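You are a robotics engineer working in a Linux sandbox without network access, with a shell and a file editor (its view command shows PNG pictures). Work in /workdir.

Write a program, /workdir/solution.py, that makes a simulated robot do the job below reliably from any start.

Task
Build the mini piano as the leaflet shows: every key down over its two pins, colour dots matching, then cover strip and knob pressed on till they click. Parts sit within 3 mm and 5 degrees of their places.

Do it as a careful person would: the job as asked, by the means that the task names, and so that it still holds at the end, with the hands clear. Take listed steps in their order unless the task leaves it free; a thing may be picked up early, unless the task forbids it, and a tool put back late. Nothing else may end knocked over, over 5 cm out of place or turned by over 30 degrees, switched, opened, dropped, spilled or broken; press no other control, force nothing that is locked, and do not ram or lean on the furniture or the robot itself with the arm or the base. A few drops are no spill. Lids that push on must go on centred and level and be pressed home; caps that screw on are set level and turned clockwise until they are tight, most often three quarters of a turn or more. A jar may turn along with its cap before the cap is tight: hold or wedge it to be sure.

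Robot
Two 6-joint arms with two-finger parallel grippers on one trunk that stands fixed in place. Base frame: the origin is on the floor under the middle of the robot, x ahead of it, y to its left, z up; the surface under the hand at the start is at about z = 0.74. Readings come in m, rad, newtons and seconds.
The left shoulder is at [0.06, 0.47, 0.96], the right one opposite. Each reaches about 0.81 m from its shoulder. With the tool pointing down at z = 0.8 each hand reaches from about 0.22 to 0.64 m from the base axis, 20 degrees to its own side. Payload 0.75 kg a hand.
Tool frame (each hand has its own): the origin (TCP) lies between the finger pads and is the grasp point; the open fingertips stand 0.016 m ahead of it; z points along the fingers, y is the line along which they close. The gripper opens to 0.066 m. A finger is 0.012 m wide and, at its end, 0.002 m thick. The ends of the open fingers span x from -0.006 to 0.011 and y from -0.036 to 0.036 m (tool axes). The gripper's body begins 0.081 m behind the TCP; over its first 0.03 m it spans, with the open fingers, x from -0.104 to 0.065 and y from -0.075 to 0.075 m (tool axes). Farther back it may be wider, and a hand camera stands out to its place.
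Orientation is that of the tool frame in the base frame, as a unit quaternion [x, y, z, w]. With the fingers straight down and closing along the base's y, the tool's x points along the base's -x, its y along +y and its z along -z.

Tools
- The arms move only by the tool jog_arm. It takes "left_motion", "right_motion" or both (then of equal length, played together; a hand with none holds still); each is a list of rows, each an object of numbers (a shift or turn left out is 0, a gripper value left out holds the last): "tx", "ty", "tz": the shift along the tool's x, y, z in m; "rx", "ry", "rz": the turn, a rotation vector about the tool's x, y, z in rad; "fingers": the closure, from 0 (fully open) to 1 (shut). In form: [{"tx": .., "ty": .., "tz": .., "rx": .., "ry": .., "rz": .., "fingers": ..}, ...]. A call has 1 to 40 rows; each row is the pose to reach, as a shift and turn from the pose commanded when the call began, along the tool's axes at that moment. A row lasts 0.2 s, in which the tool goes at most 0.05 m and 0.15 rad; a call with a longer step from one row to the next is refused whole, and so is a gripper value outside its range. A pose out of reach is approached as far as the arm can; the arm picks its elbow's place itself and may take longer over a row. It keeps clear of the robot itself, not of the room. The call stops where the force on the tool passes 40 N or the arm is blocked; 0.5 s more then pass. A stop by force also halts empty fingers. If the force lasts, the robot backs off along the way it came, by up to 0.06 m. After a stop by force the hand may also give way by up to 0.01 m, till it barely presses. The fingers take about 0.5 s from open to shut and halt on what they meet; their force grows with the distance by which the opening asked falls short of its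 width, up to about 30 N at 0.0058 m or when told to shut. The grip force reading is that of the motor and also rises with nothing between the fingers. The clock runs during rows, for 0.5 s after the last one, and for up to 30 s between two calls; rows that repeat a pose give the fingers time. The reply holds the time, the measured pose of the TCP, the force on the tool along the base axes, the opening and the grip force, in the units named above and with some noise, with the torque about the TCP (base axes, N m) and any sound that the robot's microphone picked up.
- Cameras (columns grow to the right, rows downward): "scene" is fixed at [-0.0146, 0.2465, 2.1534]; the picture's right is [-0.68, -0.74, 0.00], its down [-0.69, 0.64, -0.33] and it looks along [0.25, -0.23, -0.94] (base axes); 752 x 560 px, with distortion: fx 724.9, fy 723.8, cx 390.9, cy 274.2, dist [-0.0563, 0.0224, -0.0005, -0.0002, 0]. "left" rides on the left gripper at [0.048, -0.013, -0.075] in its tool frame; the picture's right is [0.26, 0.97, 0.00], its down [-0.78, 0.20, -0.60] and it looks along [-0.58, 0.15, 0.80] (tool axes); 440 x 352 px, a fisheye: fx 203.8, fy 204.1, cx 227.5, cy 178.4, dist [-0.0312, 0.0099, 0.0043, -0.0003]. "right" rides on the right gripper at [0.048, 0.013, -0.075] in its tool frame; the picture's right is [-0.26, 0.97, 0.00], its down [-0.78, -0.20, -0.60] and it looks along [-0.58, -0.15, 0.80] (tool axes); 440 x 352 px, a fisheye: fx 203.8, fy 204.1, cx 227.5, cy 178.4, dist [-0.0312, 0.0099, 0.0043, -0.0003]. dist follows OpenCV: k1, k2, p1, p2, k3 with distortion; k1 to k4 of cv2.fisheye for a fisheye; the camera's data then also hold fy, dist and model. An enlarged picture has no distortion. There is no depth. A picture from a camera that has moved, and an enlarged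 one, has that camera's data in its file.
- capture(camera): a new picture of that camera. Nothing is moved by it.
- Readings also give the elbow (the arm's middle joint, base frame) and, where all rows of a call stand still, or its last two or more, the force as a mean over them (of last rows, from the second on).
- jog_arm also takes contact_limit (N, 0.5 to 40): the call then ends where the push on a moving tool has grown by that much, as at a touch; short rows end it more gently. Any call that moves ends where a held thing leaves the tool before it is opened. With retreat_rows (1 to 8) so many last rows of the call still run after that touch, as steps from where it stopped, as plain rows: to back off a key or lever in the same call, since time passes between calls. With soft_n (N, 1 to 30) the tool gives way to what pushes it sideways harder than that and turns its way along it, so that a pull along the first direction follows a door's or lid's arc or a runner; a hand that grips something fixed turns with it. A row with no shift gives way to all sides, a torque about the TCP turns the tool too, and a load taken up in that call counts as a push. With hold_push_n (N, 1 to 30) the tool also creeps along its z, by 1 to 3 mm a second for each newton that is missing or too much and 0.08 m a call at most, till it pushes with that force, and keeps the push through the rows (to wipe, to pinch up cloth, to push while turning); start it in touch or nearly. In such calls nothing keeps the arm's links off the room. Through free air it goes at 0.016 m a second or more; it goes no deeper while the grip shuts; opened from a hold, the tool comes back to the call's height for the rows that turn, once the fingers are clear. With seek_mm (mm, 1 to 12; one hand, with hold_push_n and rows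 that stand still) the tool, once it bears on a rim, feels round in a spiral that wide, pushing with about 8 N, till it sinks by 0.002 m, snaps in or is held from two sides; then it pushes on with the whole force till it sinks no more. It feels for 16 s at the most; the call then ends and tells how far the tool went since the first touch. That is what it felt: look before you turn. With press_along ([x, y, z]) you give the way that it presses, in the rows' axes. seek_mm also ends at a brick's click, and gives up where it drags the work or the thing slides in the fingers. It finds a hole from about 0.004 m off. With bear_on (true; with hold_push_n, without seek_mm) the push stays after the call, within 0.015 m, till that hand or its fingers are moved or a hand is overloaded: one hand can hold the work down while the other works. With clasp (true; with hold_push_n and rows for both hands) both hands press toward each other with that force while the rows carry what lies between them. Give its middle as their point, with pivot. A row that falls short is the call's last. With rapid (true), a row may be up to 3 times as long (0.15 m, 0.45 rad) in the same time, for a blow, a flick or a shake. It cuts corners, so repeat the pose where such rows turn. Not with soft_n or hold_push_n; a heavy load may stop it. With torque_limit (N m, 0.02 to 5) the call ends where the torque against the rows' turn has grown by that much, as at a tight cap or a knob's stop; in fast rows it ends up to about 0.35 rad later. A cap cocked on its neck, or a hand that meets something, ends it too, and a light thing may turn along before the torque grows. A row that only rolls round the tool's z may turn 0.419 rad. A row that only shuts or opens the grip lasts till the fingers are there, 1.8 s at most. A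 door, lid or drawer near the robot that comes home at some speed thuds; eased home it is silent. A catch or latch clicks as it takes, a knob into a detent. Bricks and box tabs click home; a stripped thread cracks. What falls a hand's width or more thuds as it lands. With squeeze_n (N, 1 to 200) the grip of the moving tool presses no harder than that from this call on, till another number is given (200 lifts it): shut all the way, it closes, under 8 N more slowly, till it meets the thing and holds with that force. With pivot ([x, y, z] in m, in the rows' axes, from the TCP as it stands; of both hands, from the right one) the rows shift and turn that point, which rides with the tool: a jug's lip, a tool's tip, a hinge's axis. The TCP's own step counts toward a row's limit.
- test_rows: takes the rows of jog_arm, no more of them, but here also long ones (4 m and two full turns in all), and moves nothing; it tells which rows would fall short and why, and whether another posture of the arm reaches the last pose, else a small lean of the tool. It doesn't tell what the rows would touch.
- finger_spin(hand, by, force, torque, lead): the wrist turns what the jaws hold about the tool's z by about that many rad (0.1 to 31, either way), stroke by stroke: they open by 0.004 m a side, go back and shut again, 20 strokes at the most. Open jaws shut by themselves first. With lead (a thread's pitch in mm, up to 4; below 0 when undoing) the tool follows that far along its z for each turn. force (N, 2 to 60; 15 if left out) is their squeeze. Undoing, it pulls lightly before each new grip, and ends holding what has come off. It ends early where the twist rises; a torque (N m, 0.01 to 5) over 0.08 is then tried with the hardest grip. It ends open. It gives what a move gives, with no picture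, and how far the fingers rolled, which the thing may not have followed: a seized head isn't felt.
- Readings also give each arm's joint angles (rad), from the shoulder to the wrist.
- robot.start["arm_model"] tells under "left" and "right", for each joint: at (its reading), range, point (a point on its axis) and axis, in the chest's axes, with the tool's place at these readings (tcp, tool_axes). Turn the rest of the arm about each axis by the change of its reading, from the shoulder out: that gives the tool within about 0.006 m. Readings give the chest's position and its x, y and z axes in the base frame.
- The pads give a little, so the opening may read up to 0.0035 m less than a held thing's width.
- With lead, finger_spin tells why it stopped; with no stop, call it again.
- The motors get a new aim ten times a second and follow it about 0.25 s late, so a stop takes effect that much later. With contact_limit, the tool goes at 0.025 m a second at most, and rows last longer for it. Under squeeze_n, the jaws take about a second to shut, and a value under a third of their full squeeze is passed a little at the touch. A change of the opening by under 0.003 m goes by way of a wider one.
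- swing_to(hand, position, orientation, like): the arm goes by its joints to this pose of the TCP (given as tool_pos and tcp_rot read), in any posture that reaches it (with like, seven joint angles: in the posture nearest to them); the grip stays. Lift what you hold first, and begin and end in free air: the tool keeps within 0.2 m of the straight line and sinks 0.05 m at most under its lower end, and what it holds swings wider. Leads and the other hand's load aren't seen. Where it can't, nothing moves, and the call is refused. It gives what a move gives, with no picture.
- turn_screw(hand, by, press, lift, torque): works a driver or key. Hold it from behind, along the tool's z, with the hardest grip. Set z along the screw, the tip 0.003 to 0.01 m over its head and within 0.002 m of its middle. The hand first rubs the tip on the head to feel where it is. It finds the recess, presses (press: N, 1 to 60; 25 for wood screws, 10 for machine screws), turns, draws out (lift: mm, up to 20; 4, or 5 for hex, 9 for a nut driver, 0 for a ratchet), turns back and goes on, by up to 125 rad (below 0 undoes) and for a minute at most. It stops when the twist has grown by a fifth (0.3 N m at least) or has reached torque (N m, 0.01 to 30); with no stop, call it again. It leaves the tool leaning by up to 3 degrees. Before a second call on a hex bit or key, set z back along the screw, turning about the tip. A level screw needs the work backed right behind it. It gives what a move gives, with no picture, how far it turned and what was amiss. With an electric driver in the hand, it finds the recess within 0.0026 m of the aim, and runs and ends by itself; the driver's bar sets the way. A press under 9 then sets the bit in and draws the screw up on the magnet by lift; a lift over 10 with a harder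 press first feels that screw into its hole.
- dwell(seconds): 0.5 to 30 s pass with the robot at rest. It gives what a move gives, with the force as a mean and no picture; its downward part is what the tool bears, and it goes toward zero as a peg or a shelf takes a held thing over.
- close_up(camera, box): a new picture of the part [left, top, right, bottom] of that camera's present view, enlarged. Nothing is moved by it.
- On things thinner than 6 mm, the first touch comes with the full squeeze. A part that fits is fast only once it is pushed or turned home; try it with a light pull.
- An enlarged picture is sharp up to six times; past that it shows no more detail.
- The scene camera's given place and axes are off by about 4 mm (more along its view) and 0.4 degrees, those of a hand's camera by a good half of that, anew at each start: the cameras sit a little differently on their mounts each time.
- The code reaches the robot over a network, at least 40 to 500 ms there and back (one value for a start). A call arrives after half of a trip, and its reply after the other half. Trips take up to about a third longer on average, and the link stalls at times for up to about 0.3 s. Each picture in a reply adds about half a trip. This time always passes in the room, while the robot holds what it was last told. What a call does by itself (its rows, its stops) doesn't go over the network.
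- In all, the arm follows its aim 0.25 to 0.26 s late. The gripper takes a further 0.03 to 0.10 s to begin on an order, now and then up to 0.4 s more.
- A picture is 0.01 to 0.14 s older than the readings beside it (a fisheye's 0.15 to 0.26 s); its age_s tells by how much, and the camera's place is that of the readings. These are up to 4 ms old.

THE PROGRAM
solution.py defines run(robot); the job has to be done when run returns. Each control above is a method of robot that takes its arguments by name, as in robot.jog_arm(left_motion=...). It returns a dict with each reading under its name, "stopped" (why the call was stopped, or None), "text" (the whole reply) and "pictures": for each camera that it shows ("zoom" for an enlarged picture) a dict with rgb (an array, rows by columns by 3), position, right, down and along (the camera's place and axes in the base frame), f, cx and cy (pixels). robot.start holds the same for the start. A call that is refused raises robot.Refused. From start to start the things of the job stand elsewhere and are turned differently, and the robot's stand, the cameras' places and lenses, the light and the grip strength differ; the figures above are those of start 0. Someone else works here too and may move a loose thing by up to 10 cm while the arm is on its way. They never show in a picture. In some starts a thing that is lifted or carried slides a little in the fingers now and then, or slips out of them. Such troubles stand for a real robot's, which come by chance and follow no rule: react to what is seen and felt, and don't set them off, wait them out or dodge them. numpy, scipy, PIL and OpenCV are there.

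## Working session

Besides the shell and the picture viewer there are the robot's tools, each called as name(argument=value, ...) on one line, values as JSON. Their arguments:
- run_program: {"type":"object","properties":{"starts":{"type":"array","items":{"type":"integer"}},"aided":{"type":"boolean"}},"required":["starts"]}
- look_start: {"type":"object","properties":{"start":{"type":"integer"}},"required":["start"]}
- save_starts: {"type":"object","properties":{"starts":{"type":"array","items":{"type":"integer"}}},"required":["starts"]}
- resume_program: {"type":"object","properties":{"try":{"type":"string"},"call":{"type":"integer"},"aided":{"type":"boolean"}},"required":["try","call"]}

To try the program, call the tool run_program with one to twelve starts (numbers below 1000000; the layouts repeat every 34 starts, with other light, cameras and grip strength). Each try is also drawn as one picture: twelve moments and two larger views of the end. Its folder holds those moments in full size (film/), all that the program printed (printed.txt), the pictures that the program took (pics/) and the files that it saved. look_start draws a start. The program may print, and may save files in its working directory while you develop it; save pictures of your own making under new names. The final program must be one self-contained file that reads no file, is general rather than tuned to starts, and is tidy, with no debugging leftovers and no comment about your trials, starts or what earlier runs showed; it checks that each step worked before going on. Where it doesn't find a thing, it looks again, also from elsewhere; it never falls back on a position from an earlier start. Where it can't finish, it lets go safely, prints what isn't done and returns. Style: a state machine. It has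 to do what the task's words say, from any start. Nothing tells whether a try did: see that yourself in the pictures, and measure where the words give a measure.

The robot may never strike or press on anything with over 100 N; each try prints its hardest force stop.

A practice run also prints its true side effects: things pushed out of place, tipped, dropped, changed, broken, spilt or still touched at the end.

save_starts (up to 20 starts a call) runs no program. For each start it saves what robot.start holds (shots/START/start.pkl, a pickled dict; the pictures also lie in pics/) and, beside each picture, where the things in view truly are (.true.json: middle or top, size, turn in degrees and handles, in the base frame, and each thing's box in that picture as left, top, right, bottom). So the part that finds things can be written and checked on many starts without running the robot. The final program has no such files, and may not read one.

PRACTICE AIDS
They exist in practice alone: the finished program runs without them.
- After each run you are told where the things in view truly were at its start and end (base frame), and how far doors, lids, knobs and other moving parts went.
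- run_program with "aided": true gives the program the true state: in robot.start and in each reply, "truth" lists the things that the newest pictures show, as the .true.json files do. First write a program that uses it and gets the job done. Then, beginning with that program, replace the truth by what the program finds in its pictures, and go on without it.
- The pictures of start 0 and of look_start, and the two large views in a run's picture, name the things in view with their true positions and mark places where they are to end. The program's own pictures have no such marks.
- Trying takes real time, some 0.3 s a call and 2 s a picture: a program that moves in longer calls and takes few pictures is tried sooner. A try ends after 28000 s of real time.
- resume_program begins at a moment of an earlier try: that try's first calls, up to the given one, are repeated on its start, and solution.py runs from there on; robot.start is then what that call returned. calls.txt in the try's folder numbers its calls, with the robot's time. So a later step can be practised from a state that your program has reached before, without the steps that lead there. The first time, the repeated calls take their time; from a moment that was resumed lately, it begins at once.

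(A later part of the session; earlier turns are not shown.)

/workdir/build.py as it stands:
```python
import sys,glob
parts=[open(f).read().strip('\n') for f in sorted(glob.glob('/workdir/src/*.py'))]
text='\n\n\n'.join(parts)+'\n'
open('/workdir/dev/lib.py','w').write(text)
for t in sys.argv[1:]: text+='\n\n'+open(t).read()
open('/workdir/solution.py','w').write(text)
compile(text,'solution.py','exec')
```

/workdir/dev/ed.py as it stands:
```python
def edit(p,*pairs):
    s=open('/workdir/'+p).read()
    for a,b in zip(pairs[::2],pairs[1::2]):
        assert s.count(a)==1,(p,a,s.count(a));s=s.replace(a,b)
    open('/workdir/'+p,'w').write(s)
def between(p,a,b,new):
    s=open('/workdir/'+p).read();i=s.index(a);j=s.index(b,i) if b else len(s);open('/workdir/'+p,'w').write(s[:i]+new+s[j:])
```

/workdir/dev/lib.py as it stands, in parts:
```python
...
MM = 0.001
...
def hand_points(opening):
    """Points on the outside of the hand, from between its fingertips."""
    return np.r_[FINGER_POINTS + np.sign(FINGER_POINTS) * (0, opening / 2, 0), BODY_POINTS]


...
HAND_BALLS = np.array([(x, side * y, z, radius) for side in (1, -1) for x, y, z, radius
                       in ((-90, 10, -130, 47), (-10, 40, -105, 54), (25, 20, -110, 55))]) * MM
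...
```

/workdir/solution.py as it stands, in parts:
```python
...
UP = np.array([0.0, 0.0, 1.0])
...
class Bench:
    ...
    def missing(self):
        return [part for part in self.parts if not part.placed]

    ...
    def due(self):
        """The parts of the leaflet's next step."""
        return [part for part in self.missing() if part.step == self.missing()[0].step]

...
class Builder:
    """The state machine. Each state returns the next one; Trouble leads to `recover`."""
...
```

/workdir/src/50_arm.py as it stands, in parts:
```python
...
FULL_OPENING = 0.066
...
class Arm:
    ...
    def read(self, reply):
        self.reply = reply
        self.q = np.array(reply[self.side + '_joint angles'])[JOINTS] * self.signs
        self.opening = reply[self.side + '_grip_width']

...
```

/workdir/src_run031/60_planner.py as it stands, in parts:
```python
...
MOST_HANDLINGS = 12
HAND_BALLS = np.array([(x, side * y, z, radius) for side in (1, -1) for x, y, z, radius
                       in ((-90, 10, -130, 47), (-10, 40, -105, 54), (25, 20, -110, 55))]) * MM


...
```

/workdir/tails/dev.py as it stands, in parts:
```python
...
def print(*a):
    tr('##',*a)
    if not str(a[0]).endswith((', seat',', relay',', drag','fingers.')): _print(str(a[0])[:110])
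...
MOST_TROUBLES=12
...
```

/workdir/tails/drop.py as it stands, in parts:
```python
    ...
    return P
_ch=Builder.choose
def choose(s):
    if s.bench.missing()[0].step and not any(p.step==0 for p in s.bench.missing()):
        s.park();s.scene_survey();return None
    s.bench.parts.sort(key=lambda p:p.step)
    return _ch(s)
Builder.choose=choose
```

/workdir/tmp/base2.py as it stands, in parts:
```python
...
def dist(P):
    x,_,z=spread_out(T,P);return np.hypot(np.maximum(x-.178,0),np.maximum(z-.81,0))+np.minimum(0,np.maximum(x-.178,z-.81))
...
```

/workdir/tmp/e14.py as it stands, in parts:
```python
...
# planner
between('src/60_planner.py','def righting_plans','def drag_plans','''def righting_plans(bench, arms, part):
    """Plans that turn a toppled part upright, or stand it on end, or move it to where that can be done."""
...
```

run_program(starts=[195,197,200,191,204,205,206,207])

```text
start 195: the program ran to its end; ended at 1336 s after 652 calls; force stops 0; side effects: none; picture: runs/031_start195/film.png
truly, at the start (base frame, m): red-dot piano key middle [0.328, 0.153, 0.748], turned -1.0 degrees; orange-dot piano key middle [0.479, -0.337, 0.748], turned 70.0 degrees; yellow-dot piano key middle [0.584, 0.299, 0.748], turned -88.0 degrees; green-dot piano key middle [0.449, 0.249, 0.748], turned -89.0 degrees; teal-dot piano key middle [0.442, -0.495, 0.748], turned -179.0 degrees; blue-dot piano key middle [0.371, 0.04, 0.748], turned -89.0 degrees; purple-dot piano key middle [0.52, 0.117, 0.748], turned 68.0 degrees; pink-dot piano key middle [0.609, -0.48, 0.748], turned -5.0 degrees; black piano key middle [0.508, 0.198, 0.753], turned -77.0 degrees; black piano key middle [0.607, -0.071, 0.753], turned 15.0 degrees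; black piano key middle [0.664, 0.186, 0.753], turned -1.0 degrees; black piano key middle [0.313, -0.467, 0.753], turned 38.0 degrees; black piano key middle [0.338, -0.334, 0.753], turned 21.0 degrees; cover strip middle [0.319, -0.115, 0.749], turned -85.0 degrees; volume knob middle [0.595, -0.149, 0.749], turned 35.0 degrees; piano frame middle [0.463, -0.132, 0.768], turned -90.0 degrees
truly, at the end (base frame, m): red-dot piano key middle [0.464, -0.065, 0.768], turned -90.0 degrees; orange-dot piano key middle [0.464, -0.088, 0.768], turned -90.0 degrees; yellow-dot piano key middle [0.464, -0.111, 0.768], turned -90.0 degrees; green-dot piano key middle [0.464, -0.135, 0.768], turned -90.0 degrees; teal-dot piano key middle [0.464, -0.159, 0.768], turned -90.0 degrees; blue-dot piano key middle [0.464, -0.182, 0.768], turned -90.0 degrees; purple-dot piano key middle [0.464, -0.206, 0.768], turned -90.0 degrees; pink-dot piano key middle [0.464, -0.229, 0.768], turned -90.0 degrees; black piano key middle [0.484, -0.102, 0.773], turned -90.0 degrees; black piano key middle [0.484, -0.143, 0.773], turned -90.0 degrees; black piano key middle [0.484, -0.074, 0.773], turned -90.0 degrees; black piano key middle [0.485, -0.197, 0.773], turned -90.0 degrees; black piano key middle [0.484, -0.17, 0.773], turned -90.0 degrees; cover strip middle [0.523, -0.147, 0.787], turned 90.0 degrees; volume knob middle [0.43, -0.028, 0.795], turned 36.0 degrees; brown mailer right front ear middle [0.322, 0.51, 0.741], turned to -0.0 degrees (shut 90.0, open 0.0)
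truly, parts that move: brown mailer right front ear turns from 90 (shut) to 0 (open) degrees: -0 at the start, -0 to -0 on the way, -0 at the end
The piano is built.
t 1336 cpu 64 calls 652 mem 365

start 197: the program ran to its end; ended at 1184 s after 633 calls; force stops 0; side effects: none; picture: runs/031_start197/film.png
truly, at the start (base frame, m): red-dot piano key middle [0.329, 0.094, 0.748], turned -91.0 degrees; orange-dot piano key middle [0.255, -0.483, 0.748], turned -174.0 degrees; yellow-dot piano key middle [0.555, 0.201, 0.748], turned -5.0 degrees; green-dot piano key middle [0.319, 0.209, 0.748], turned -88.0 degrees; teal-dot piano key middle [0.423, -0.399, 0.748], turned -147.0 degrees; blue-dot piano key middle [0.317, 0.044, 0.748], turned -98.0 degrees; purple-dot piano key middle [0.475, 0.265, 0.748], turned -20.0 degrees; pink-dot piano key middle [0.578, -0.27, 0.748], turned 5.0 degrees; black piano key middle [0.355, 0.253, 0.753], turned -79.0 degrees; black piano key middle [0.56, -0.031, 0.753], turned 17.0 degrees; black piano key middle [0.338, 0.157, 0.753], turned 86.0 degrees; black piano key middle [0.299, -0.37, 0.753], turned -89.0 degrees; black piano key middle [0.335, -0.447, 0.753], turned 160.0 degrees; cover strip middle [0.267, -0.133, 0.749], turned -78.0 degrees; volume knob middle [0.507, -0.314, 0.749], turned -103.0 degrees; memory stick box middle [0.285, 0.315, 0.748], turned -8.0 degrees
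truly, at the end (base frame, m): red-dot piano key middle [0.413, -0.064, 0.768], turned -90.0 degrees; orange-dot piano key middle [0.414, -0.088, 0.768], turned -90.0 degrees; yellow-dot piano key middle [0.413, -0.111, 0.768], turned -90.0 degrees; green-dot piano key middle [0.414, -0.135, 0.768], turned -90.0 degrees; teal-dot piano key middle [0.414, -0.158, 0.768], turned -90.0 degrees; blue-dot piano key middle [0.414, -0.182, 0.768], turned -90.0 degrees; purple-dot piano key middle [0.414, -0.205, 0.768], turned -90.0 degrees; pink-dot piano key middle [0.414, -0.229, 0.768], turned -90.0 degrees; black piano key middle [0.434, -0.074, 0.773], turned -90.0 degrees; black piano key middle [0.434, -0.143, 0.773], turned -90.0 degrees; black piano key middle [0.434, -0.102, 0.773], turned -90.0 degrees; black piano key middle [0.434, -0.197, 0.773], turned -90.0 degrees; black piano key middle [0.435, -0.17, 0.773], turned -90.0 degrees; cover strip middle [0.473, -0.147, 0.787], turned -90.0 degrees; volume knob middle [0.38, -0.028, 0.795], turned -148.0 degrees; brown mailer right front ear middle [0.272, 0.51, 0.741], turned to -0.0 degrees (shut 90.0, open 0.0)
truly, parts that move: brown mailer right front ear turns from 90 (shut) to 0 (open) degrees: -0 at the start, -0 to -0 on the way, -0 at the end; brown mailer right outer wall turns from 90 (shut) to 0 (open) degrees: -0 at the start, -0 to -0 on the way, -0 at the end
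The piano is built.
t 1184 cpu 66 calls 633 mem 302

start 200: the program ran to its end; ended at 1382 s after 634 calls; force stops 0; side effects: none; picture: runs/031_start200/film.png
truly, at the start (base frame, m): red-dot piano key middle [0.34, 0.149, 0.748], turned -87.0 degrees; orange-dot piano key middle [0.638, -0.251, 0.748], turned -170.0 degrees; yellow-dot piano key middle [0.64, 0.299, 0.748], turned 59.0 degrees; green-dot piano key middle [0.364, 0.289, 0.748], turned -111.0 degrees; teal-dot piano key middle [0.538, -0.482, 0.748], turned -78.0 degrees; blue-dot piano key middle [0.383, 0.1, 0.748], turned -91.0 degrees; purple-dot piano key middle [0.559, 0.151, 0.748], turned -75.0 degrees; pink-dot piano key middle [0.503, -0.36, 0.748], turned 162.0 degrees; black piano key middle [0.44, 0.218, 0.753], turned -106.0 degrees; black piano key middle [0.606, 0.086, 0.753], turned -81.0 degrees; black piano key middle [0.628, 0.012, 0.753], turned -148.0 degrees; black piano key middle [0.303, -0.422, 0.753], turned 164.0 degrees; black piano key middle [0.385, -0.254, 0.753], turned 72.0 degrees; cover strip middle [0.296, -0.106, 0.749], turned -90.0 degrees; volume knob middle [0.369, -0.405, 0.749], turned 84.0 degrees; piano frame middle [0.463, -0.082, 0.768], turned -90.0 degrees
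truly, at the end (base frame, m): red-dot piano key middle [0.467, -0.019, 0.768], turned -90.0 degrees; orange-dot piano key middle [0.467, -0.042, 0.768], turned -90.0 degrees; yellow-dot piano key middle [0.466, -0.066, 0.768], turned -90.0 degrees; green-dot piano key middle [0.466, -0.089, 0.768], turned -90.0 degrees; teal-dot piano key middle [0.467, -0.113, 0.768], turned -90.0 degrees; blue-dot piano key middle [0.467, -0.136, 0.768], turned -90.0 degrees; purple-dot piano key middle [0.467, -0.16, 0.768], turned -90.0 degrees; pink-dot piano key middle [0.467, -0.184, 0.768], turned -90.0 degrees; black piano key middle [0.487, -0.028, 0.773], turned -90.0 degrees; black piano key middle [0.487, -0.056, 0.773], turned -90.0 degrees; black piano key middle [0.487, -0.097, 0.773], turned -90.0 degrees; black piano key middle [0.487, -0.151, 0.773], turned -90.0 degrees; black piano key middle [0.487, -0.124, 0.773], turned -90.0 degrees; cover strip middle [0.526, -0.101, 0.787], turned -90.0 degrees; volume knob middle [0.433, 0.018, 0.795], turned -119.0 degrees; brown mailer right front ear middle [0.322, 0.56, 0.741], turned to -0.0 degrees (shut 90.0, open 0.0)
truly, parts that move: brown mailer right front ear turns from 90 (shut) to 0 (open) degrees: -0 at the start, -0 to -0 on the way, -0 at the end
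The piano is built.
t 1382 cpu 58 calls 634 mem 326

start 191: the program ran to its end; ended at 1196 s after 620 calls; force stops 0; side effects: none; picture: runs/031_start191/film.png
truly, at the start (base frame, m): red-dot piano key middle [0.342, 0.107, 0.748], turned 81.0 degrees; orange-dot piano key middle [0.525, -0.372, 0.748], turned -99.0 degrees; yellow-dot piano key middle [0.577, 0.192, 0.748], turned -95.0 degrees; green-dot piano key middle [0.347, 0.247, 0.748], turned -83.0 degrees; teal-dot piano key middle [0.478, -0.49, 0.748], turned 45.0 degrees; blue-dot piano key middle [0.389, 0.04, 0.748], turned -85.0 degrees; purple-dot piano key middle [0.637, 0.121, 0.748], turned -81.0 degrees; pink-dot piano key middle [0.346, -0.353, 0.748], turned -95.0 degrees; black piano key middle [0.414, 0.188, 0.753], turned -104.0 degrees; black piano key middle [0.614, 0.06, 0.753], turned 103.0 degrees; black piano key middle [0.565, 0.28, 0.753], turned -17.0 degrees; black piano key middle [0.379, -0.449, 0.753], turned -154.0 degrees; black piano key middle [0.539, -0.304, 0.753], turned -82.0 degrees; cover strip middle [0.314, -0.192, 0.749], turned -85.0 degrees; volume knob middle [0.641, -0.33, 0.749], turned 20.0 degrees; piano frame middle [0.463, -0.132, 0.768], turned -90.0 degrees
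truly, at the end (base frame, m): red-dot piano key middle [0.463, -0.065, 0.768], turned -90.0 degrees; orange-dot piano key middle [0.463, -0.088, 0.768], turned -90.0 degrees; yellow-dot piano key middle [0.463, -0.112, 0.768], turned -90.0 degrees; green-dot piano key middle [0.464, -0.136, 0.768], turned -90.0 degrees; teal-dot piano key middle [0.464, -0.159, 0.768], turned -90.0 degrees; blue-dot piano key middle [0.464, -0.182, 0.768], turned -90.0 degrees; purple-dot piano key middle [0.464, -0.206, 0.768], turned -90.0 degrees; pink-dot piano key middle [0.464, -0.229, 0.768], turned -90.0 degrees; black piano key middle [0.484, -0.102, 0.773], turned -89.0 degrees; black piano key middle [0.483, -0.144, 0.773], turned -90.0 degrees; black piano key middle [0.484, -0.074, 0.773], turned -90.0 degrees; black piano key middle [0.484, -0.197, 0.773], turned -90.0 degrees; black piano key middle [0.484, -0.171, 0.773], turned -90.0 degrees; cover strip middle [0.523, -0.147, 0.787], turned 90.0 degrees; volume knob middle [0.429, -0.028, 0.795], turned -3.0 degrees; brown mailer right front ear middle [0.322, 0.51, 0.741], turned to -0.0 degrees (shut 90.0, open 0.0)
truly, parts that move: brown mailer right front ear turns from 90 (shut) to 0 (open) degrees: -0 at the start, -0 to -0 on the way, -0 at the end
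The piano is built.
t 1196 cpu 58 calls 620 mem 348

start 204: the program ran to its end; ended at 962 s after 589 calls; force stops 0; side effects: none; picture: runs/031_start204/film.png
truly, at the start (base frame, m): red-dot piano key middle [0.237, 0.063, 0.748], turned -82.0 degrees; orange-dot piano key middle [0.415, -0.424, 0.748], turned -96.0 degrees; yellow-dot piano key middle [0.52, 0.209, 0.748], turned 4.0 degrees; green-dot piano key middle [0.333, 0.185, 0.748], turned -98.0 degrees; teal-dot piano key middle [0.353, -0.601, 0.748], turned 135.0 degrees; blue-dot piano key middle [0.295, -0.017, 0.748], turned -82.0 degrees; purple-dot piano key middle [0.489, 0.073, 0.748], turned 79.0 degrees; pink-dot piano key middle [0.266, -0.398, 0.748], turned -55.0 degrees; black piano key middle [0.323, 0.115, 0.753], turned -79.0 degrees; black piano key middle [0.544, -0.117, 0.753], turned 18.0 degrees; black piano key middle [0.481, -0.095, 0.753], turned -164.0 degrees; black piano key middle [0.539, -0.487, 0.753], turned -117.0 degrees; black piano key middle [0.474, -0.334, 0.753], turned -86.0 degrees; cover strip middle [0.237, -0.185, 0.749], turned -87.0 degrees; volume knob middle [0.326, -0.511, 0.749], turned 125.0 degrees; piano frame middle [0.363, -0.182, 0.768], turned -90.0 degrees
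truly, at the end (base frame, m): red-dot piano key middle [0.364, -0.115, 0.768], turned -90.0 degrees; orange-dot piano key middle [0.364, -0.138, 0.768], turned -90.0 degrees; yellow-dot piano key middle [0.364, -0.161, 0.768], turned -90.0 degrees; green-dot piano key middle [0.364, -0.185, 0.768], turned -90.0 degrees; teal-dot piano key middle [0.364, -0.209, 0.768], turned -90.0 degrees; blue-dot piano key middle [0.364, -0.232, 0.768], turned -90.0 degrees; purple-dot piano key middle [0.364, -0.256, 0.768], turned -90.0 degrees; pink-dot piano key middle [0.364, -0.279, 0.768], turned -90.0 degrees; black piano key middle [0.384, -0.124, 0.773], turned -90.0 degrees; black piano key middle [0.385, -0.152, 0.773], turned -90.0 degrees; black piano key middle [0.385, -0.193, 0.773], turned -90.0 degrees; black piano key middle [0.385, -0.22, 0.773], turned -90.0 degrees; black piano key middle [0.385, -0.247, 0.773], turned -90.0 degrees; cover strip middle [0.423, -0.197, 0.787], turned -90.0 degrees; volume knob middle [0.33, -0.078, 0.795], turned 104.0 degrees; brown mailer right outer wall middle [0.315, 0.444, 0.741], turned to -0.0 degrees (shut 90.0, open 0.0)
truly, parts that move: brown mailer right outer wall turns from 90 (shut) to 0 (open) degrees: -0 at the start, -0 to -0 on the way, -0 at the end
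The piano is built.
t 962 cpu 69 calls 589 mem 377

start 205: the program ran to its end; ended at 1148 s after 675 calls; force stops 0; side effects: none; picture: runs/031_start205/film.png
truly, at the start (base frame, m): red-dot piano key middle [0.303, 0.098, 0.748], turned -94.0 degrees; orange-dot piano key middle [0.523, -0.306, 0.748], turned -87.0 degrees; yellow-dot piano key middle [0.55, 0.263, 0.748], turned -43.0 degrees; green-dot piano key middle [0.322, 0.23, 0.748], turned -84.0 degrees; teal-dot piano key middle [0.244, -0.463, 0.748], turned 169.0 degrees; blue-dot piano key middle [0.387, 0.041, 0.748], turned -85.0 degrees; purple-dot piano key middle [0.591, 0.121, 0.748], turned 176.0 degrees; pink-dot piano key middle [0.361, -0.463, 0.748], turned 177.0 degrees; black piano key middle [0.324, 0.159, 0.753], turned -85.0 degrees; black piano key middle [0.523, 0.022, 0.753], turned -92.0 degrees; black piano key middle [0.453, 0.132, 0.753], turned -79.0 degrees; black piano key middle [0.297, -0.3, 0.753], turned -76.0 degrees; black piano key middle [0.535, -0.506, 0.753], turned 150.0 degrees; cover strip middle [0.269, -0.11, 0.749], turned -82.0 degrees; volume knob middle [0.443, -0.37, 0.749], turned -174.0 degrees; piano frame middle [0.413, -0.132, 0.768], turned -90.0 degrees
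truly, at the end (base frame, m): red-dot piano key middle [0.415, -0.064, 0.768], turned -90.0 degrees; orange-dot piano key middle [0.415, -0.088, 0.768], turned -89.0 degrees; yellow-dot piano key middle [0.415, -0.111, 0.768], turned -90.0 degrees; green-dot piano key middle [0.415, -0.135, 0.768], turned -90.0 degrees; teal-dot piano key middle [0.415, -0.158, 0.768], turned -90.0 degrees; blue-dot piano key middle [0.416, -0.182, 0.768], turned -89.0 degrees; purple-dot piano key middle [0.415, -0.205, 0.768], turned -90.0 degrees; pink-dot piano key middle [0.416, -0.229, 0.768], turned -90.0 degrees; black piano key middle [0.435, -0.074, 0.773], turned -90.0 degrees; black piano key middle [0.435, -0.143, 0.773], turned -89.0 degrees; black piano key middle [0.436, -0.102, 0.773], turned -90.0 degrees; black piano key middle [0.436, -0.169, 0.773], turned -90.0 degrees; black piano key middle [0.436, -0.197, 0.773], turned -90.0 degrees; cover strip middle [0.475, -0.146, 0.787], turned -90.0 degrees; volume knob middle [0.381, -0.028, 0.795], turned 141.0 degrees; brown mailer right front ear middle [0.272, 0.51, 0.741], turned to -0.0 degrees (shut 90.0, open 0.0)
truly, parts that move: brown mailer right front ear turns from 90 (shut) to 0 (open) degrees: -0 at the start, -0 to -0 on the way, -0 at the end
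The piano is built.
t 1148 cpu 62 calls 675 mem 368

start 206: the program ran to its end; ended at 1168 s after 695 calls; force stops 0; side effects: none; picture: runs/031_start206/film.png
truly, at the start (base frame, m): red-dot piano key middle [0.317, 0.001, 0.748], turned -94.0 degrees; orange-dot piano key middle [0.245, -0.57, 0.748], turned 179.0 degrees; yellow-dot piano key middle [0.44, 0.172, 0.748], turned 1.0 degrees; green-dot piano key middle [0.31, 0.123, 0.748], turned -117.0 degrees; teal-dot piano key middle [0.584, -0.481, 0.748], turned 74.0 degrees; blue-dot piano key middle [0.322, -0.048, 0.748], turned -89.0 degrees; purple-dot piano key middle [0.586, -0.055, 0.748], turned -156.0 degrees; pink-dot piano key middle [0.418, -0.431, 0.748], turned -97.0 degrees; black piano key middle [0.432, 0.056, 0.753], turned -94.0 degrees; black piano key middle [0.449, 0.007, 0.753], turned -103.0 degrees; black piano key middle [0.541, 0.097, 0.753], turned -13.0 degrees; black piano key middle [0.283, -0.434, 0.753], turned 51.0 degrees; black piano key middle [0.554, -0.379, 0.753], turned -123.0 degrees; cover strip middle [0.273, -0.194, 0.749], turned -100.0 degrees; volume knob middle [0.616, -0.209, 0.749], turned 144.0 degrees; memory stick box middle [0.285, 0.215, 0.748], turned -8.0 degrees
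truly, at the end (base frame, m): red-dot piano key middle [0.414, -0.165, 0.768], turned -90.0 degrees; orange-dot piano key middle [0.413, -0.188, 0.768], turned -90.0 degrees; yellow-dot piano key middle [0.414, -0.212, 0.768], turned -90.0 degrees; green-dot piano key middle [0.413, -0.235, 0.768], turned -90.0 degrees; teal-dot piano key middle [0.414, -0.258, 0.768], turned -90.0 degrees; blue-dot piano key middle [0.414, -0.282, 0.768], turned -90.0 degrees; purple-dot piano key middle [0.414, -0.305, 0.768], turned -90.0 degrees; pink-dot piano key middle [0.414, -0.329, 0.768], turned -90.0 degrees; black piano key middle [0.435, -0.202, 0.773], turned -90.0 degrees; black piano key middle [0.435, -0.243, 0.773], turned -90.0 degrees; black piano key middle [0.434, -0.174, 0.773], turned -90.0 degrees; black piano key middle [0.434, -0.297, 0.773], turned -90.0 degrees; black piano key middle [0.434, -0.27, 0.773], turned -90.0 degrees; cover strip middle [0.473, -0.247, 0.787], turned -90.0 degrees; volume knob middle [0.38, -0.128, 0.795], turned -37.0 degrees; brown mailer middle [0.365, 0.52, 0.741], turned -90.0 degrees
truly, parts that move: brown mailer front wall turns from 90 (shut) to 0 (open) degrees: -0 at the start, -0 to -0 on the way, -0 at the end; brown mailer right inner wall turns from 90 (shut) to 0 (open) degrees: 0 at the start, 0 to 0 on the way, 0 at the end
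Trouble in grasp: the right arm was stopped: out of reach
Trouble in grasp: the right arm was stopped: out of reach
Trouble in grasp: the right arm was stopped: out of reach
The piano is built.
t 1168 cpu 140 calls 695 mem 411

start 207: the program ran to its end; ended at 1065 s after 611 calls; force stops 0; side effects: none; picture: runs/031_start207/film.png
truly, at the start (base frame, m): red-dot piano key middle [0.404, 0.162, 0.748], turned -94.0 degrees; orange-dot piano key middle [0.512, -0.361, 0.748], turned 97.0 degrees; yellow-dot piano key middle [0.443, 0.247, 0.748], turned -99.0 degrees; green-dot piano key middle [0.588, 0.286, 0.748], turned -31.0 degrees; teal-dot piano key middle [0.445, -0.479, 0.748], turned 140.0 degrees; blue-dot piano key middle [0.415, 0.096, 0.748], turned -85.0 degrees; purple-dot piano key middle [0.608, 0.185, 0.748], turned -86.0 degrees; pink-dot piano key middle [0.349, -0.365, 0.748], turned -87.0 degrees; black piano key middle [0.288, 0.168, 0.753], turned 164.0 degrees; black piano key middle [0.617, 0.081, 0.753], turned 18.0 degrees; black piano key middle [0.618, -0.019, 0.753], turned -123.0 degrees; black piano key middle [0.33, -0.249, 0.753], turned -29.0 degrees; black piano key middle [0.618, -0.166, 0.753], turned -8.0 degrees; cover strip middle [0.305, -0.06, 0.749], turned -89.0 degrees; volume knob middle [0.564, -0.287, 0.749], turned 142.0 degrees; piano frame middle [0.463, -0.082, 0.768], turned -90.0 degrees
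truly, at the end (base frame, m): red-dot piano key middle [0.464, -0.015, 0.768], turned -90.0 degrees; orange-dot piano key middle [0.463, -0.039, 0.768], turned -90.0 degrees; yellow-dot piano key middle [0.463, -0.062, 0.768], turned -90.0 degrees; green-dot piano key middle [0.463, -0.085, 0.768], turned -90.0 degrees; teal-dot piano key middle [0.463, -0.109, 0.768], turned -90.0 degrees; blue-dot piano key middle [0.463, -0.132, 0.768], turned -90.0 degrees; purple-dot piano key middle [0.463, -0.156, 0.768], turned -90.0 degrees; pink-dot piano key middle [0.464, -0.179, 0.768], turned -90.0 degrees; black piano key middle [0.483, -0.024, 0.773], turned -90.0 degrees; black piano key middle [0.483, -0.053, 0.773], turned -90.0 degrees; black piano key middle [0.483, -0.094, 0.773], turned -90.0 degrees; black piano key middle [0.484, -0.148, 0.773], turned -90.0 degrees; black piano key middle [0.484, -0.121, 0.773], turned -89.0 degrees; cover strip middle [0.523, -0.097, 0.787], turned -90.0 degrees; volume knob middle [0.43, 0.022, 0.795], turned -84.0 degrees; brown mailer right front ear middle [0.322, 0.56, 0.741], turned to -0.0 degrees (shut 90.0, open 0.0)
truly, parts that move: brown mailer right front ear turns from 90 (shut) to 0 (open) degrees: -0 at the start, -0 to -0 on the way, -0 at the end
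The piano is built.
t 1065 cpu 57 calls 611 mem 324
```

```bash
cd /workdir; grep -B8 "Trouble in grasp" runs/031_start206/trace.txt | grep "approach cost\|!!" | cut -c1-420; grep "orange key:" -A1 runs/031_start206/trace.txt | cut -c1-200; cat tmp/base.py; cat tmp/base2.py | head -40
```

```text
[261] 440s -> approach cost 1.8 grip [-94.    0.    9.6] z [-1.2 -0.  -9.9] x 1.0 src [ 228.1 -615.4] goal [ 450.2 -174.3]
[268] 452s !! ["right hand out of reach, approached as far as the arm can: row 1 (row 1: the arm would meet the robot's body; short by 0.003 m and 0.017 rad)"]
[303] 510s !! ["right hand out of reach, approached as far as the arm can: row 6 (row 6: the arm would meet the robot's body; short by 0.003 m and 0.0 rad)"]
[336] 567s !! ["right hand out of reach, approached as far as the arm can: row 6 (row 6: the arm would meet the robot's body; short by 0.007 m and 0.0 rad)"]
[261] 440s ## orange key: right arm, seat
[261] 440s -> approach cost 1.8 grip [-94.    0.    9.6] z [-1.2 -0.  -9.9] x 1.0 src [ 228.1 -615.4] goal [ 450.2 -174.3]
--
[298] 498s ## orange key: right arm, seat
[298] 498s -> approach cost 2.6 grip [-94.    0.    9.6] z [ 1.2  0.  -9.9] x -1.0 src [ 229. -615.] goal [ 450.2 -174.3]
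--
[333] 556s ## orange key: right arm, seat
[333] 556s -> approach cost 4.8 grip [-94.    0.    9.6] z [ 1.2 -0.  -9.9] x 1.0 src [ 229.  -615.2] goal [ 450.2 -174.3]
--
[366] 613s ## orange key: right arm, relay
[366] 613s -> approach cost 5.1 grip [-42.    0.    5.9] z [-1.2 -1.4 -9.8] x -1.0 src [ 228.5 -615.3] goal [ 256.  -618.6]
--
[383] 642s ## orange key: right arm, seat
[383] 642s -> approach cost 0.7 grip [-94.    0.   10.5] z [-2.8  0.  -9.6] x -1.0 src [ 256.8 -619.3] goal [ 450.2 -174.3]
# refused / accepted commands near the base plate
import sys,glob,re; sys.path.insert(0,'/workdir/dev')
from dbg import *
np.set_printoptions(precision=0,suppress=True,linewidth=200)
out=[]
for d in sorted(glob.glob('/workdir/runs/0[12]*')):
    try: st,log=load(d+'/log.pkl')
    except Exception: continue
    if not isinstance(log,list) or not log or len(log[0])!=3: continue
    C={};OP={'left':.066,'right':.066}
    for i,(n,k,r) in enumerate(log):
        if n=='swing_to':
            C[k['hand']]=None if r['stopped'] else pose(Rotation.from_quat(k['orientation']).as_matrix(),k['position'])
        if n=='jog_arm':
            for side in('left','right'):
                rows=k.get(side+'_motion')
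                if not rows: continue
                if 'fingers' in rows[0]: OP[side]=(1-rows[0]['fingers'])*.066
                if C.get(side) is None: continue
                Ts=[nudge(C[side],np.array([w.get(a,0) for a in ROW_NAMES])) for w in rows]
                m=re.search(r"row (\d+): the arm would meet the robot's body; short by ([\d.]+)",r['text'])
                bad=int(m[1])-1 if m else None
                for j,T in enumerate(Ts):
                    if T[0,3]<.36 and T[2,3]<.95 and (bad is None or j<=bad) and not r['stopped']:
                        out.append((d[-11:],i,j,side,T@TCP_TO_TIP,max(OP[side],r[side+'_grip_width']),float(m[2]) if j==bad else 0))
                C[side]=None if r['stopped'] or 'short by' in r['text'] else Ts[-1]
pickle.dump(out,open('/workdir/tmp/base.pkl','wb'))
print(len(out))
for o in out:
    if o[-1]: print(o[:4],'tip',(o[4][:3,3]-(0,0,.74))*1e3,'x',o[4][:3,0]*100,'z',o[4][:3,2]*100,'op %.0f short %.0f'%(o[5]*1e3,o[6]*1e3))
import sys; sys.path.insert(0,'/workdir/dev')
from dbg import *
np.set_printoptions(precision=0,suppress=True,linewidth=200)
out=load('/workdir/tmp/base.pkl')
T=np.array([o[4] for o in out]);bad=np.array([o[-1] for o in out]);op=np.array([o[5] for o in out])
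keep=(bad>0)|((T[:,0,3]<.33)&(T[:,2,3]<.86));T,bad,op=T[keep],bad[keep],op[keep];out=[o for o,k in zip(out,keep) if k]
_,u=np.unique(np.c_[(T[:,:3].reshape(-1,12)*([30,30,30,500]*3)).round(),bad],axis=0,return_index=True);T,bad,op=T[u],bad[u],op[u];out=[out[i] for i in u]
print(len(T),(bad>0).sum())
def dist(P):
    x,_,z=spread_out(T,P);return np.hypot(np.maximum(x-.178,0),np.maximum(z-.81,0))+np.minimum(0,np.maximum(x-.178,z-.81))
C=grid(np.arange(-120,61,5),np.arange(0,81,10),np.arange(-160,1,5))*MM
res=[]
for c in np.array_split(C,40):
    D=np.minimum(dist(c),dist(c*(1,-1,1)));r=D[bad==0].min(0);res.append((r,(D[bad>0]-r)))
r=np.concatenate([a for a,b in res]);M=np.concatenate([b for a,b in res],1)
B=[o for o in out if o[-1]];left=np.ones(len(B),bool);sh=bad[bad>0]
while left.any():
    sc=(M[left]<0).sum(0)-(np.abs(M[left]+sh[left,None]*.6)*(M[left]<0)).sum(0)*30;sc[r<0]=-9;i=sc.argmax()
    if sc[i]<=0: break
    print(C[i]*1e3,'r',round(r[i]*1e3),[(B[j][0][-7:],round(M[j,i]*1e3),round(sh[j]*1e3)) for j in np.where(left&(M[:,i]<0))[0]]);left&=M[:,i]>=0
print([B[j][:2] for j in np.where(left)[0]])
```

```bash
cd /workdir; sed -i "s#runs/0\[12\]\*#runs/0[123]*#" tmp/base.py; python3 tmp/base.py | tail -22 | cut -c1-150; cat > tmp/base3.py <<'EOF'
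exec(open('/workdir/tmp/base2.py').read().split('C=grid')[0])
room=(dist(HAND_BALLS[:,:3])-HAND_BALLS[:,3]).min(1);hp=dist(hand_points(FULL_OPENING)).min(1)
print('bad room',room[bad>0]*1e3);print('bad hp  ',hp[bad>0]*1e3);print('good',np.percentile(room[bad==0],[0,.1,1,3])*1e3,np.percentile(hp[bad==0],[0,.1,1,3])*1e3)
EOF
python3 tmp/base3.py; python3 tmp/base2.py | cut -c1-600
```

```text
('/019_start7', 331, 3, 'left') tip [298. 159.  17.] x [96. -8. 28.] z [ 28.  -2. -96.] op 34 short 4
('/019_start7', 343, 3, 'left') tip [300. 157.  15.] x [96. -7. 29.] z [ 29.  -2. -96.] op 35 short 6
('/019_start7', 355, 4, 'left') tip [298. 161.  13.] x [96. -7. 28.] z [ 28.  -1. -96.] op 35 short 7
('/019_start7', 367, 3, 'left') tip [299. 162.  13.] x [96. -7. 28.] z [ 28.  -1. -96.] op 35 short 8
('020_start58', 254, 4, 'left') tip [256. 108.  14.] x [-97.   0. -24.] z [ 24.  -3. -97.] op 34 short 6
('023_start90', 376, 4, 'right') tip [254. 102.  13.] x [  1. -99. -13.] z [  7.  13. -99.] op 34 short 3
('023_start90', 388, 4, 'right') tip [254. 101.  13.] x [-1. 99. 14.] z [  7.  14. -99.] op 34 short 4
('023_start90', 400, 4, 'right') tip [254. 107.  19.] x [-3. 95. 30.] z [  6.  31. -95.] op 34 short 3
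('023_start90', 412, 4, 'right') tip [257. 108.  17.] x [  3. -95. -30.] z [  6.  30. -95.] op 34 short 4
('023_start90', 488, 7, 'right') tip [256. 104.  14.] x [  1. -99. -14.] z [  8.  14. -99.] op 34 short 3
('023_start90', 579, 2, 'right') tip [212. -69.  42.] x [99. 16.  7.] z [   7.    2. -100.] op 66 short 3
('023_start90', 589, 2, 'right') tip [213. -69.  43.] x [98. 16.  7.] z [   7.    2. -100.] op 66 short 6
('023_start90', 599, 3, 'right') tip [212. -69.  39.] x [99. 16.  7.] z [   7.    2. -100.] op 66 short 8
('023_start90', 609, 3, 'right') tip [212. -69.  39.] x [98. 16.  7.] z [   7.    2. -100.] op 66 short 8
('023_start90', 619, 3, 'right') tip [212. -69.  39.] x [98. 16.  7.] z [   7.    2. -100.] op 66 short 9
('023_start90', 629, 2, 'right') tip [212. -68.  43.] x [99. 16.  7.] z [   7.    2. -100.] op 66 short 4
('023_start90', 639, 3, 'right') tip [212. -69.  39.] x [99. 16.  7.] z [   7.    2. -100.] op 66 short 7
('28_start172', 307, 4, 'right') tip [ 246. -533.   11.] x [ 10.  99. -11.] z [  2. -11. -99.] op 34 short 4
('28_start172', 373, 4, 'right') tip [ 247. -531.   33.] x [-10. -99.  11.] z [  3. -11. -99.] op 34 short 9
('31_start206', 268, 0, 'right') tip [ 248. -535.   10.] x [ -9. -99. -11.] z [  4.  11. -99.] op 34 short 3
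('31_start206', 303, 5, 'right') tip [ 246. -534.    9.] x [ 10.  99. -11.] z [  2. -11. -99.] op 34 short 3
('31_start206', 336, 5, 'right') tip [ 247. -531.   27.] x [ -9. -99.  10.] z [  2. -11. -99.] op 34 short 7
29418 26
bad room [-3. 11. 16. -2. -2. -0.  1. -2.  3. -3. -2. -3. -1. -6. -1. -0. -5. -4. -3. 20. 20. 21. 23. 20. 24. 25.]
bad hp   [10.  9. 12.  1.  6.  5.  7.  5.  9.  3.  3. 13. 15. 10. 14. 17. 13. 13. 14.  8.  8.  8.  9.  8.  9. 10.]
good [-3.  2. 10. 17.] [ 0.  6. 13. 21.]
29418 26
[ -90.   10. -130.] r 47 [('start28', -3, 5), ('start28', 0, 3), ('_start0', -5, 8), ('_start0', -1, 4), ('_start7', 0, 4), ('_start7', -4, 7), ('_start7', -4, 8), ('_start7', -3, 6)]
[-20.  50. -90.] r 35 [('start90', -2, 3), ('start90', -2, 4), ('tart206', -2, 3), ('tart172', 0, 4)]
[ 25.  60. -35.] r 6 [('tart206', 0, 7), ('tart172', 0, 9)]
[  25.   20. -110.] r 55 [('start58', -4, 6)]
[ 50.  70. -80.] r 7 [('start90', -1, 4)]
[  5.  70. -75.] r 12 [('start90', 0, 3)]
[('31_start206', 268), ('023_start90', 488), ('023_start90', 609), ('023_start90', 619), ('023_start90', 599), ('023_start90', 579), ('023_start90', 639), ('023_start90', 629), ('023_start90', 589)]
```

```bash
cd /workdir; cat >> tmp/base3.py <<'EOF'
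for c,r in (((0,52,-88),37),((0,55,-85),33),((0,50,-90),39)):
    c=np.array([c])*MM;D=np.minimum(dist(c),dist(c*(1,-1,1)))[:,0]*1e3-r
    print(D[bad>0],np.sort(D[bad==0])[[0,3,10,30,100]],{o[0] for o,d in zip(out,D) if d<0 and not o[-1]})
EOF
python3 tmp/base3.py | tail -3 | cut -c1-330; python3 - <<'EOF'
import sys; sys.path.insert(0,'/workdir/dev')
from ed import *
edit('src/60_planner.py','''HAND_BALLS = np.array([(x, side * y, z, radius) for side in (1, -1) for x, y, z, radius
                       in ((-90, 10, -130, 47), (-10, 40, -105, 54), (25, 20, -110, 55))]) * MM
''','''HAND_BALLS = np.array([(x, side * y, z, radius) for side in (1, -1) for x, y, z, radius
                       in ((-90, 10, -130, 47), (-10, 40, -105, 54), (25, 20, -110, 55), (0, 52, -88, 37))]) * MM
''')
EOF
python3 build.py tails/dev.py; export OMP_NUM_THREADS=1; cp tmp/p2.txt tmp/p2_old.txt; (python3 tmp/plan5.py 2 0 2 22 24 1 28 > tmp/p1.txt; python3 tmp/plan5.py 3 0 2 22 24 1 28 >> tmp/p1.txt; python3 tmp/plan5.py 4 0 2 22 24 1 28 >> tmp/p1.txt ) & python3 tmp/plan5.py 1 $(seq 0 33) > tmp/p2.txt; wait; diff <(sed 's/ [0-9]*s / /' tmp/p2_old.txt) <(sed 's/ [0-9]*s / /' tmp/p2.txt); cat tmp/p1.txt
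```

```text
[27.  8. 13. -7. -2. -5. -4. -5. -3. -8. -6. 14. 16. 62. 62. 59. 58. 59. 60. 23. 23. 24. 27. 24. 27. 28.] [-8. -4. -2.  0.  6.] {'023_start90', '31_start206', '020_start62', '29_start193', '29_start197', '31_start197', '020_start58', '31_start205', '28_start172'}
[30.  8. 14. -7. -3. -5. -4. -5. -3. -8. -6. 15. 17. 65. 66. 63. 62. 63. 64. 25. 24. 25. 28. 25. 28. 29.] [-8. -4. -2.  0.  6.] {'023_start90', '31_start206', '020_start62', '29_start193', '29_start197', '31_start197', '31_start205', '28_start172'}
[25.  9. 14. -6. -2. -4. -3. -4. -2. -7. -5. 14. 16. 60. 61. 57. 57. 57. 58. 23. 23. 24. 27. 24. 27. 28.] [-7. -3. -1.  1.  6.] {'023_start90', '31_start206', '29_start197', '29_start193', '31_start197', '28_start172'}
1c1
< 1 0 20 Rd:cov7
---
> 1 0 20 Rd:cov9
25,26c25,26
< 1 24 22 Rd:cov6
< 1 25 22 Lr:bla9 Lr:bla12/0.3,0.0 Lr:bla8 Rs:bla2 Rr:bla6/0.4,0.0
---
> 1 24 22 Rd:cov7
> 1 25 22 Lr:bla9 Lr:bla12/0.3,0.0 Lr:bla9 Rs:bla4 Rr:bla6/0.4,0.0
28c28
< 1 27 21 
---
> 1 27 23 
2 0 19 2s Rs:cov6
2 2 21 3s 
2 22 19 2s Rd:cov6
2 24 22 3s Rd:cov9
2 1 22 3s Rr:bla6/0.3,0.0 Lr:bla6 Rr:bla6/0.1,0.0
2 28 22 3s 
3 0 21 3s 
3 2 22 4s Rr:ora6/0.4,0.0
3 22 19 2s 
3 24 26 5s Rr:bla4 Rr:bla3 Rr:bla4 STUCK black key Rd:cov6
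3 1 23 3s Rr:bla6/0.4,0.0 Rr:bla6/0.3,0.0 Rr:bla6/0.1,0.2
3 28 20 2s 
4 0 21 2s Rd:cov7
4 2 21 2s Rr:ora6/0.4,0.0
4 22 19 2s 
4 24 22 3s Rd:cov10
4 1 21 2s Rr:bla6/0.3,0.0 Rr:bla6/0.1,0.0
4 28 21 2s 
```

```bash
cd /workdir; cp src_run031/60_planner.py src/60_planner.py; python3 build.py tails/dev.py; export OMP_NUM_THREADS=1; (for s in 3 5 7; do python3 tmp/plan5.py $s $(seq 0 33); done > tmp/p1.txt 2>&1 ) & for s in 4 6 8; do python3 tmp/plan5.py $s $(seq 0 33); done > tmp/p2.txt 2>&1; wait; cat tmp/p1.txt tmp/p2.txt | wc -l; grep -h "STUCK\|Error" tmp/p1.txt tmp/p2.txt; awk '$3>24' tmp/p1.txt tmp/p2.txt | cut -c1-160
```

```text
204
```

```bash
cd /workdir; cat tails/spill.py; cat tmp/sp.py; grep -h "Trouble\|slid\|not down" runs/0{21,23,27,28,30,31}_start*/printed.txt | sed 's/the [a-z]* key/the KEY/' | sort | uniq -c | sort -rn
```

```text
_rng=[None];_seen=set()
_gr=Builder.grasp
@functools.wraps(_gr)
def grasp(s):
    nxt=_gr(s);a,p,b=s.arm,s.part,s.bench
    if _rng[0] is None: _rng[0]=np.random.default_rng(int(abs(s.robot.start['pictures']['scene']['f'])*1000))
    r=_rng[0]
    if id(p) not in _seen and r.random()<{0:.12,3:.5,4:.3}.get(p.step,.4):
        _seen.add(id(p));H=b.heights(p,margin=.012);T0=a.tip();P=T0@s.held
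        for k in range(200):
            w=P[:3,0]*r.choice([-1,1])*r.uniform(.5,1.25)*(.5 if p.step==3 else 1)+P[:3,1]*r.uniform(-.2,.6)*(.3 if p.step==3 else 1)
            G=T0.copy();G[:3,:3]=turn_matrix(w)@T0[:3,:3];G[2,3]+=r.uniform(0,.03)
            if a.allows(a.solve(G),2) and np.abs(a.solve(G)-a.q).max()<1.8 and G[0,3]>.26 and clearance(H,G[None],np.r_[hand_points(FULL_OPENING),apply(s.held,p.corners)])[0]>.012: break
        else: return nxt
        s.go(a,G);a.set_fingers(FULL_OPENING);a.set_fingers(FULL_OPENING)
        a.move_joints(a.raised(a.solve(T0),.03),exact=False);a.set_fingers(0)
        tr('@@ drop',p.name,w*10,'w %.1f'%(a.opening*1e3));p.dropped=_now[0]
        s.plan.part.distrust=lambda tip:None
        r=s.recover();del s.plan.part.distrust
        return r
    return nxt
Builder.grasp=grasp
_wrap(Builder,'inspect',lambda s,e,p:tr('@@ inspected',s.part.name,s.part.placed,None if s.part.pose is None else (apply(s.part.pose,s.part.middle)*1e3,s.part.pose[2,:3]*10)))
_fi=Builder.finish
@functools.wraps(_fi)
def finish(s):
    if s.bench.missing() and s.held is None and s.troubles<MOST_TROUBLES:
        for p in s.bench.due():
            print('GAVE UP '+p.name);s.bench.parts.remove(p)
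        s.vain_surveys=0
        return s.choose
    return _fi(s)
Builder.finish=finish
MOST_SURVEYS=2;MOST_TROUBLES=20
import sys,re,glob
for f in sorted(glob.glob('/workdir/runs/%s*/trace.txt'%sys.argv[1])):
    L=open(f).read().split('\n');out=[];dropped=set()
    for i,l in enumerate(L):
        if not l.startswith('['): continue
        idx=l[1:l.index(']')]
        m=re.search(r'## (\w+).*: (left|right) arm, (\w+)',l)
        if m:
            part=m.group(1)
            if part in dropped: out.append('%s:%s-%s%s'%(idx,part,m.group(2)[0].upper(),m.group(3)[0]))
        elif '@@ drop' in l or 'left the tool' in l and '!!' in l: dropped.add(part);out.append('\n  %s:%s %s'%(idx,'DROP' if '@@' in l else 'SLIP',part))
        elif '@@ inspected' in l:
            a=re.findall(r'array\(\[([^\]]*)\]',l);out.append('insp(%s)'%(','.join('%.0f'%float(x) for x in a[1].split(',')) if a else None))
        elif 'GAVE UP' in l: out.append(idx+':'+l[l.index('GAVE'):][:14])
        elif '## Trouble' in l and 'left the' not in l: out.append(idx+':T-'+l.split('Trouble in ')[1][:5])
        elif 'unfound' in l and "[]" not in l:
            u='unf'+''.join(re.findall(r"'(\w\w\w)",l))
            if dropped and (not out or out[-1]!=u): out.append(u)
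    print(f[14:27],' '.join(out))
     10 Trouble in grasp: the right arm was stopped: out of reach
      7 Trouble in drag: the right arm was stopped: out of reach
      6 Trouble in press: the knob does not click
      4 Trouble in lower: the KEY does not go over its pins
      4 Trouble in grasp: the right arm was stopped: stopped in row 11 (right hand): the held thing left the tool; the
      3 Trouble in grasp: the fingers do not get down round the KEY
      3 Trouble in grasp: the KEY is not under the hand
      2 Trouble in press: the cover strip does not click
      2 Trouble in lower: the knob does not go over its pins
      2 Trouble in grasp: the right arm was stopped: stopped in row 10 (right hand): the held thing left the tool; the
      1 Trouble in recover: the right arm was stopped: stopped in row 12 (right hand): the force on the tool passed it
      1 Trouble in lower: the KEY is not to be seen in the fingers
      1 Trouble in line_up: the right arm was stopped: stopped in row 18 (right hand): the held thing left the tool; t
      1 Trouble in line_up: the right arm was stopped: stopped in row 11 (right hand): the held thing left the tool; t
      1 Trouble in grasp: the left arm was stopped: stopped in row 10 (left hand): the held thing left the tool; the c
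```

```bash
cd /workdir; python3 - <<'EOF'
import sys; sys.path.insert(0,'/workdir/dev')
from ed import *
between('tails/spill.py','_fi=Builder.finish',None,'''_ch=Builder.choose
@functools.wraps(_ch)
def choose(s):
    r=_ch(s)
    if r==s.finish and s.bench.missing():
        for p in s.bench.due():
            print('GAVE UP '+p.name);s.bench.parts.remove(p)
        s.vain_surveys=0
        return s.choose
    return s.finish if _now[0]>2500 else r
Builder.choose=choose
MOST_SURVEYS=2;MOST_TROUBLES=20
''')
edit('tails/spill.py','{0:.12,3:.5,4:.3}.get(p.step,.4)','{0:.07,3:.5,4:.4}.get(p.step,.33)')
EOF
export OMP_NUM_THREADS=1; python3 build.py tails/dev.py tails/spill.py; python3 tmp/smoke.py 030_start202 150 | tail -5; grep -c CRASH tmp/smoke/trace.txt
```

```text
smoke done
0
```

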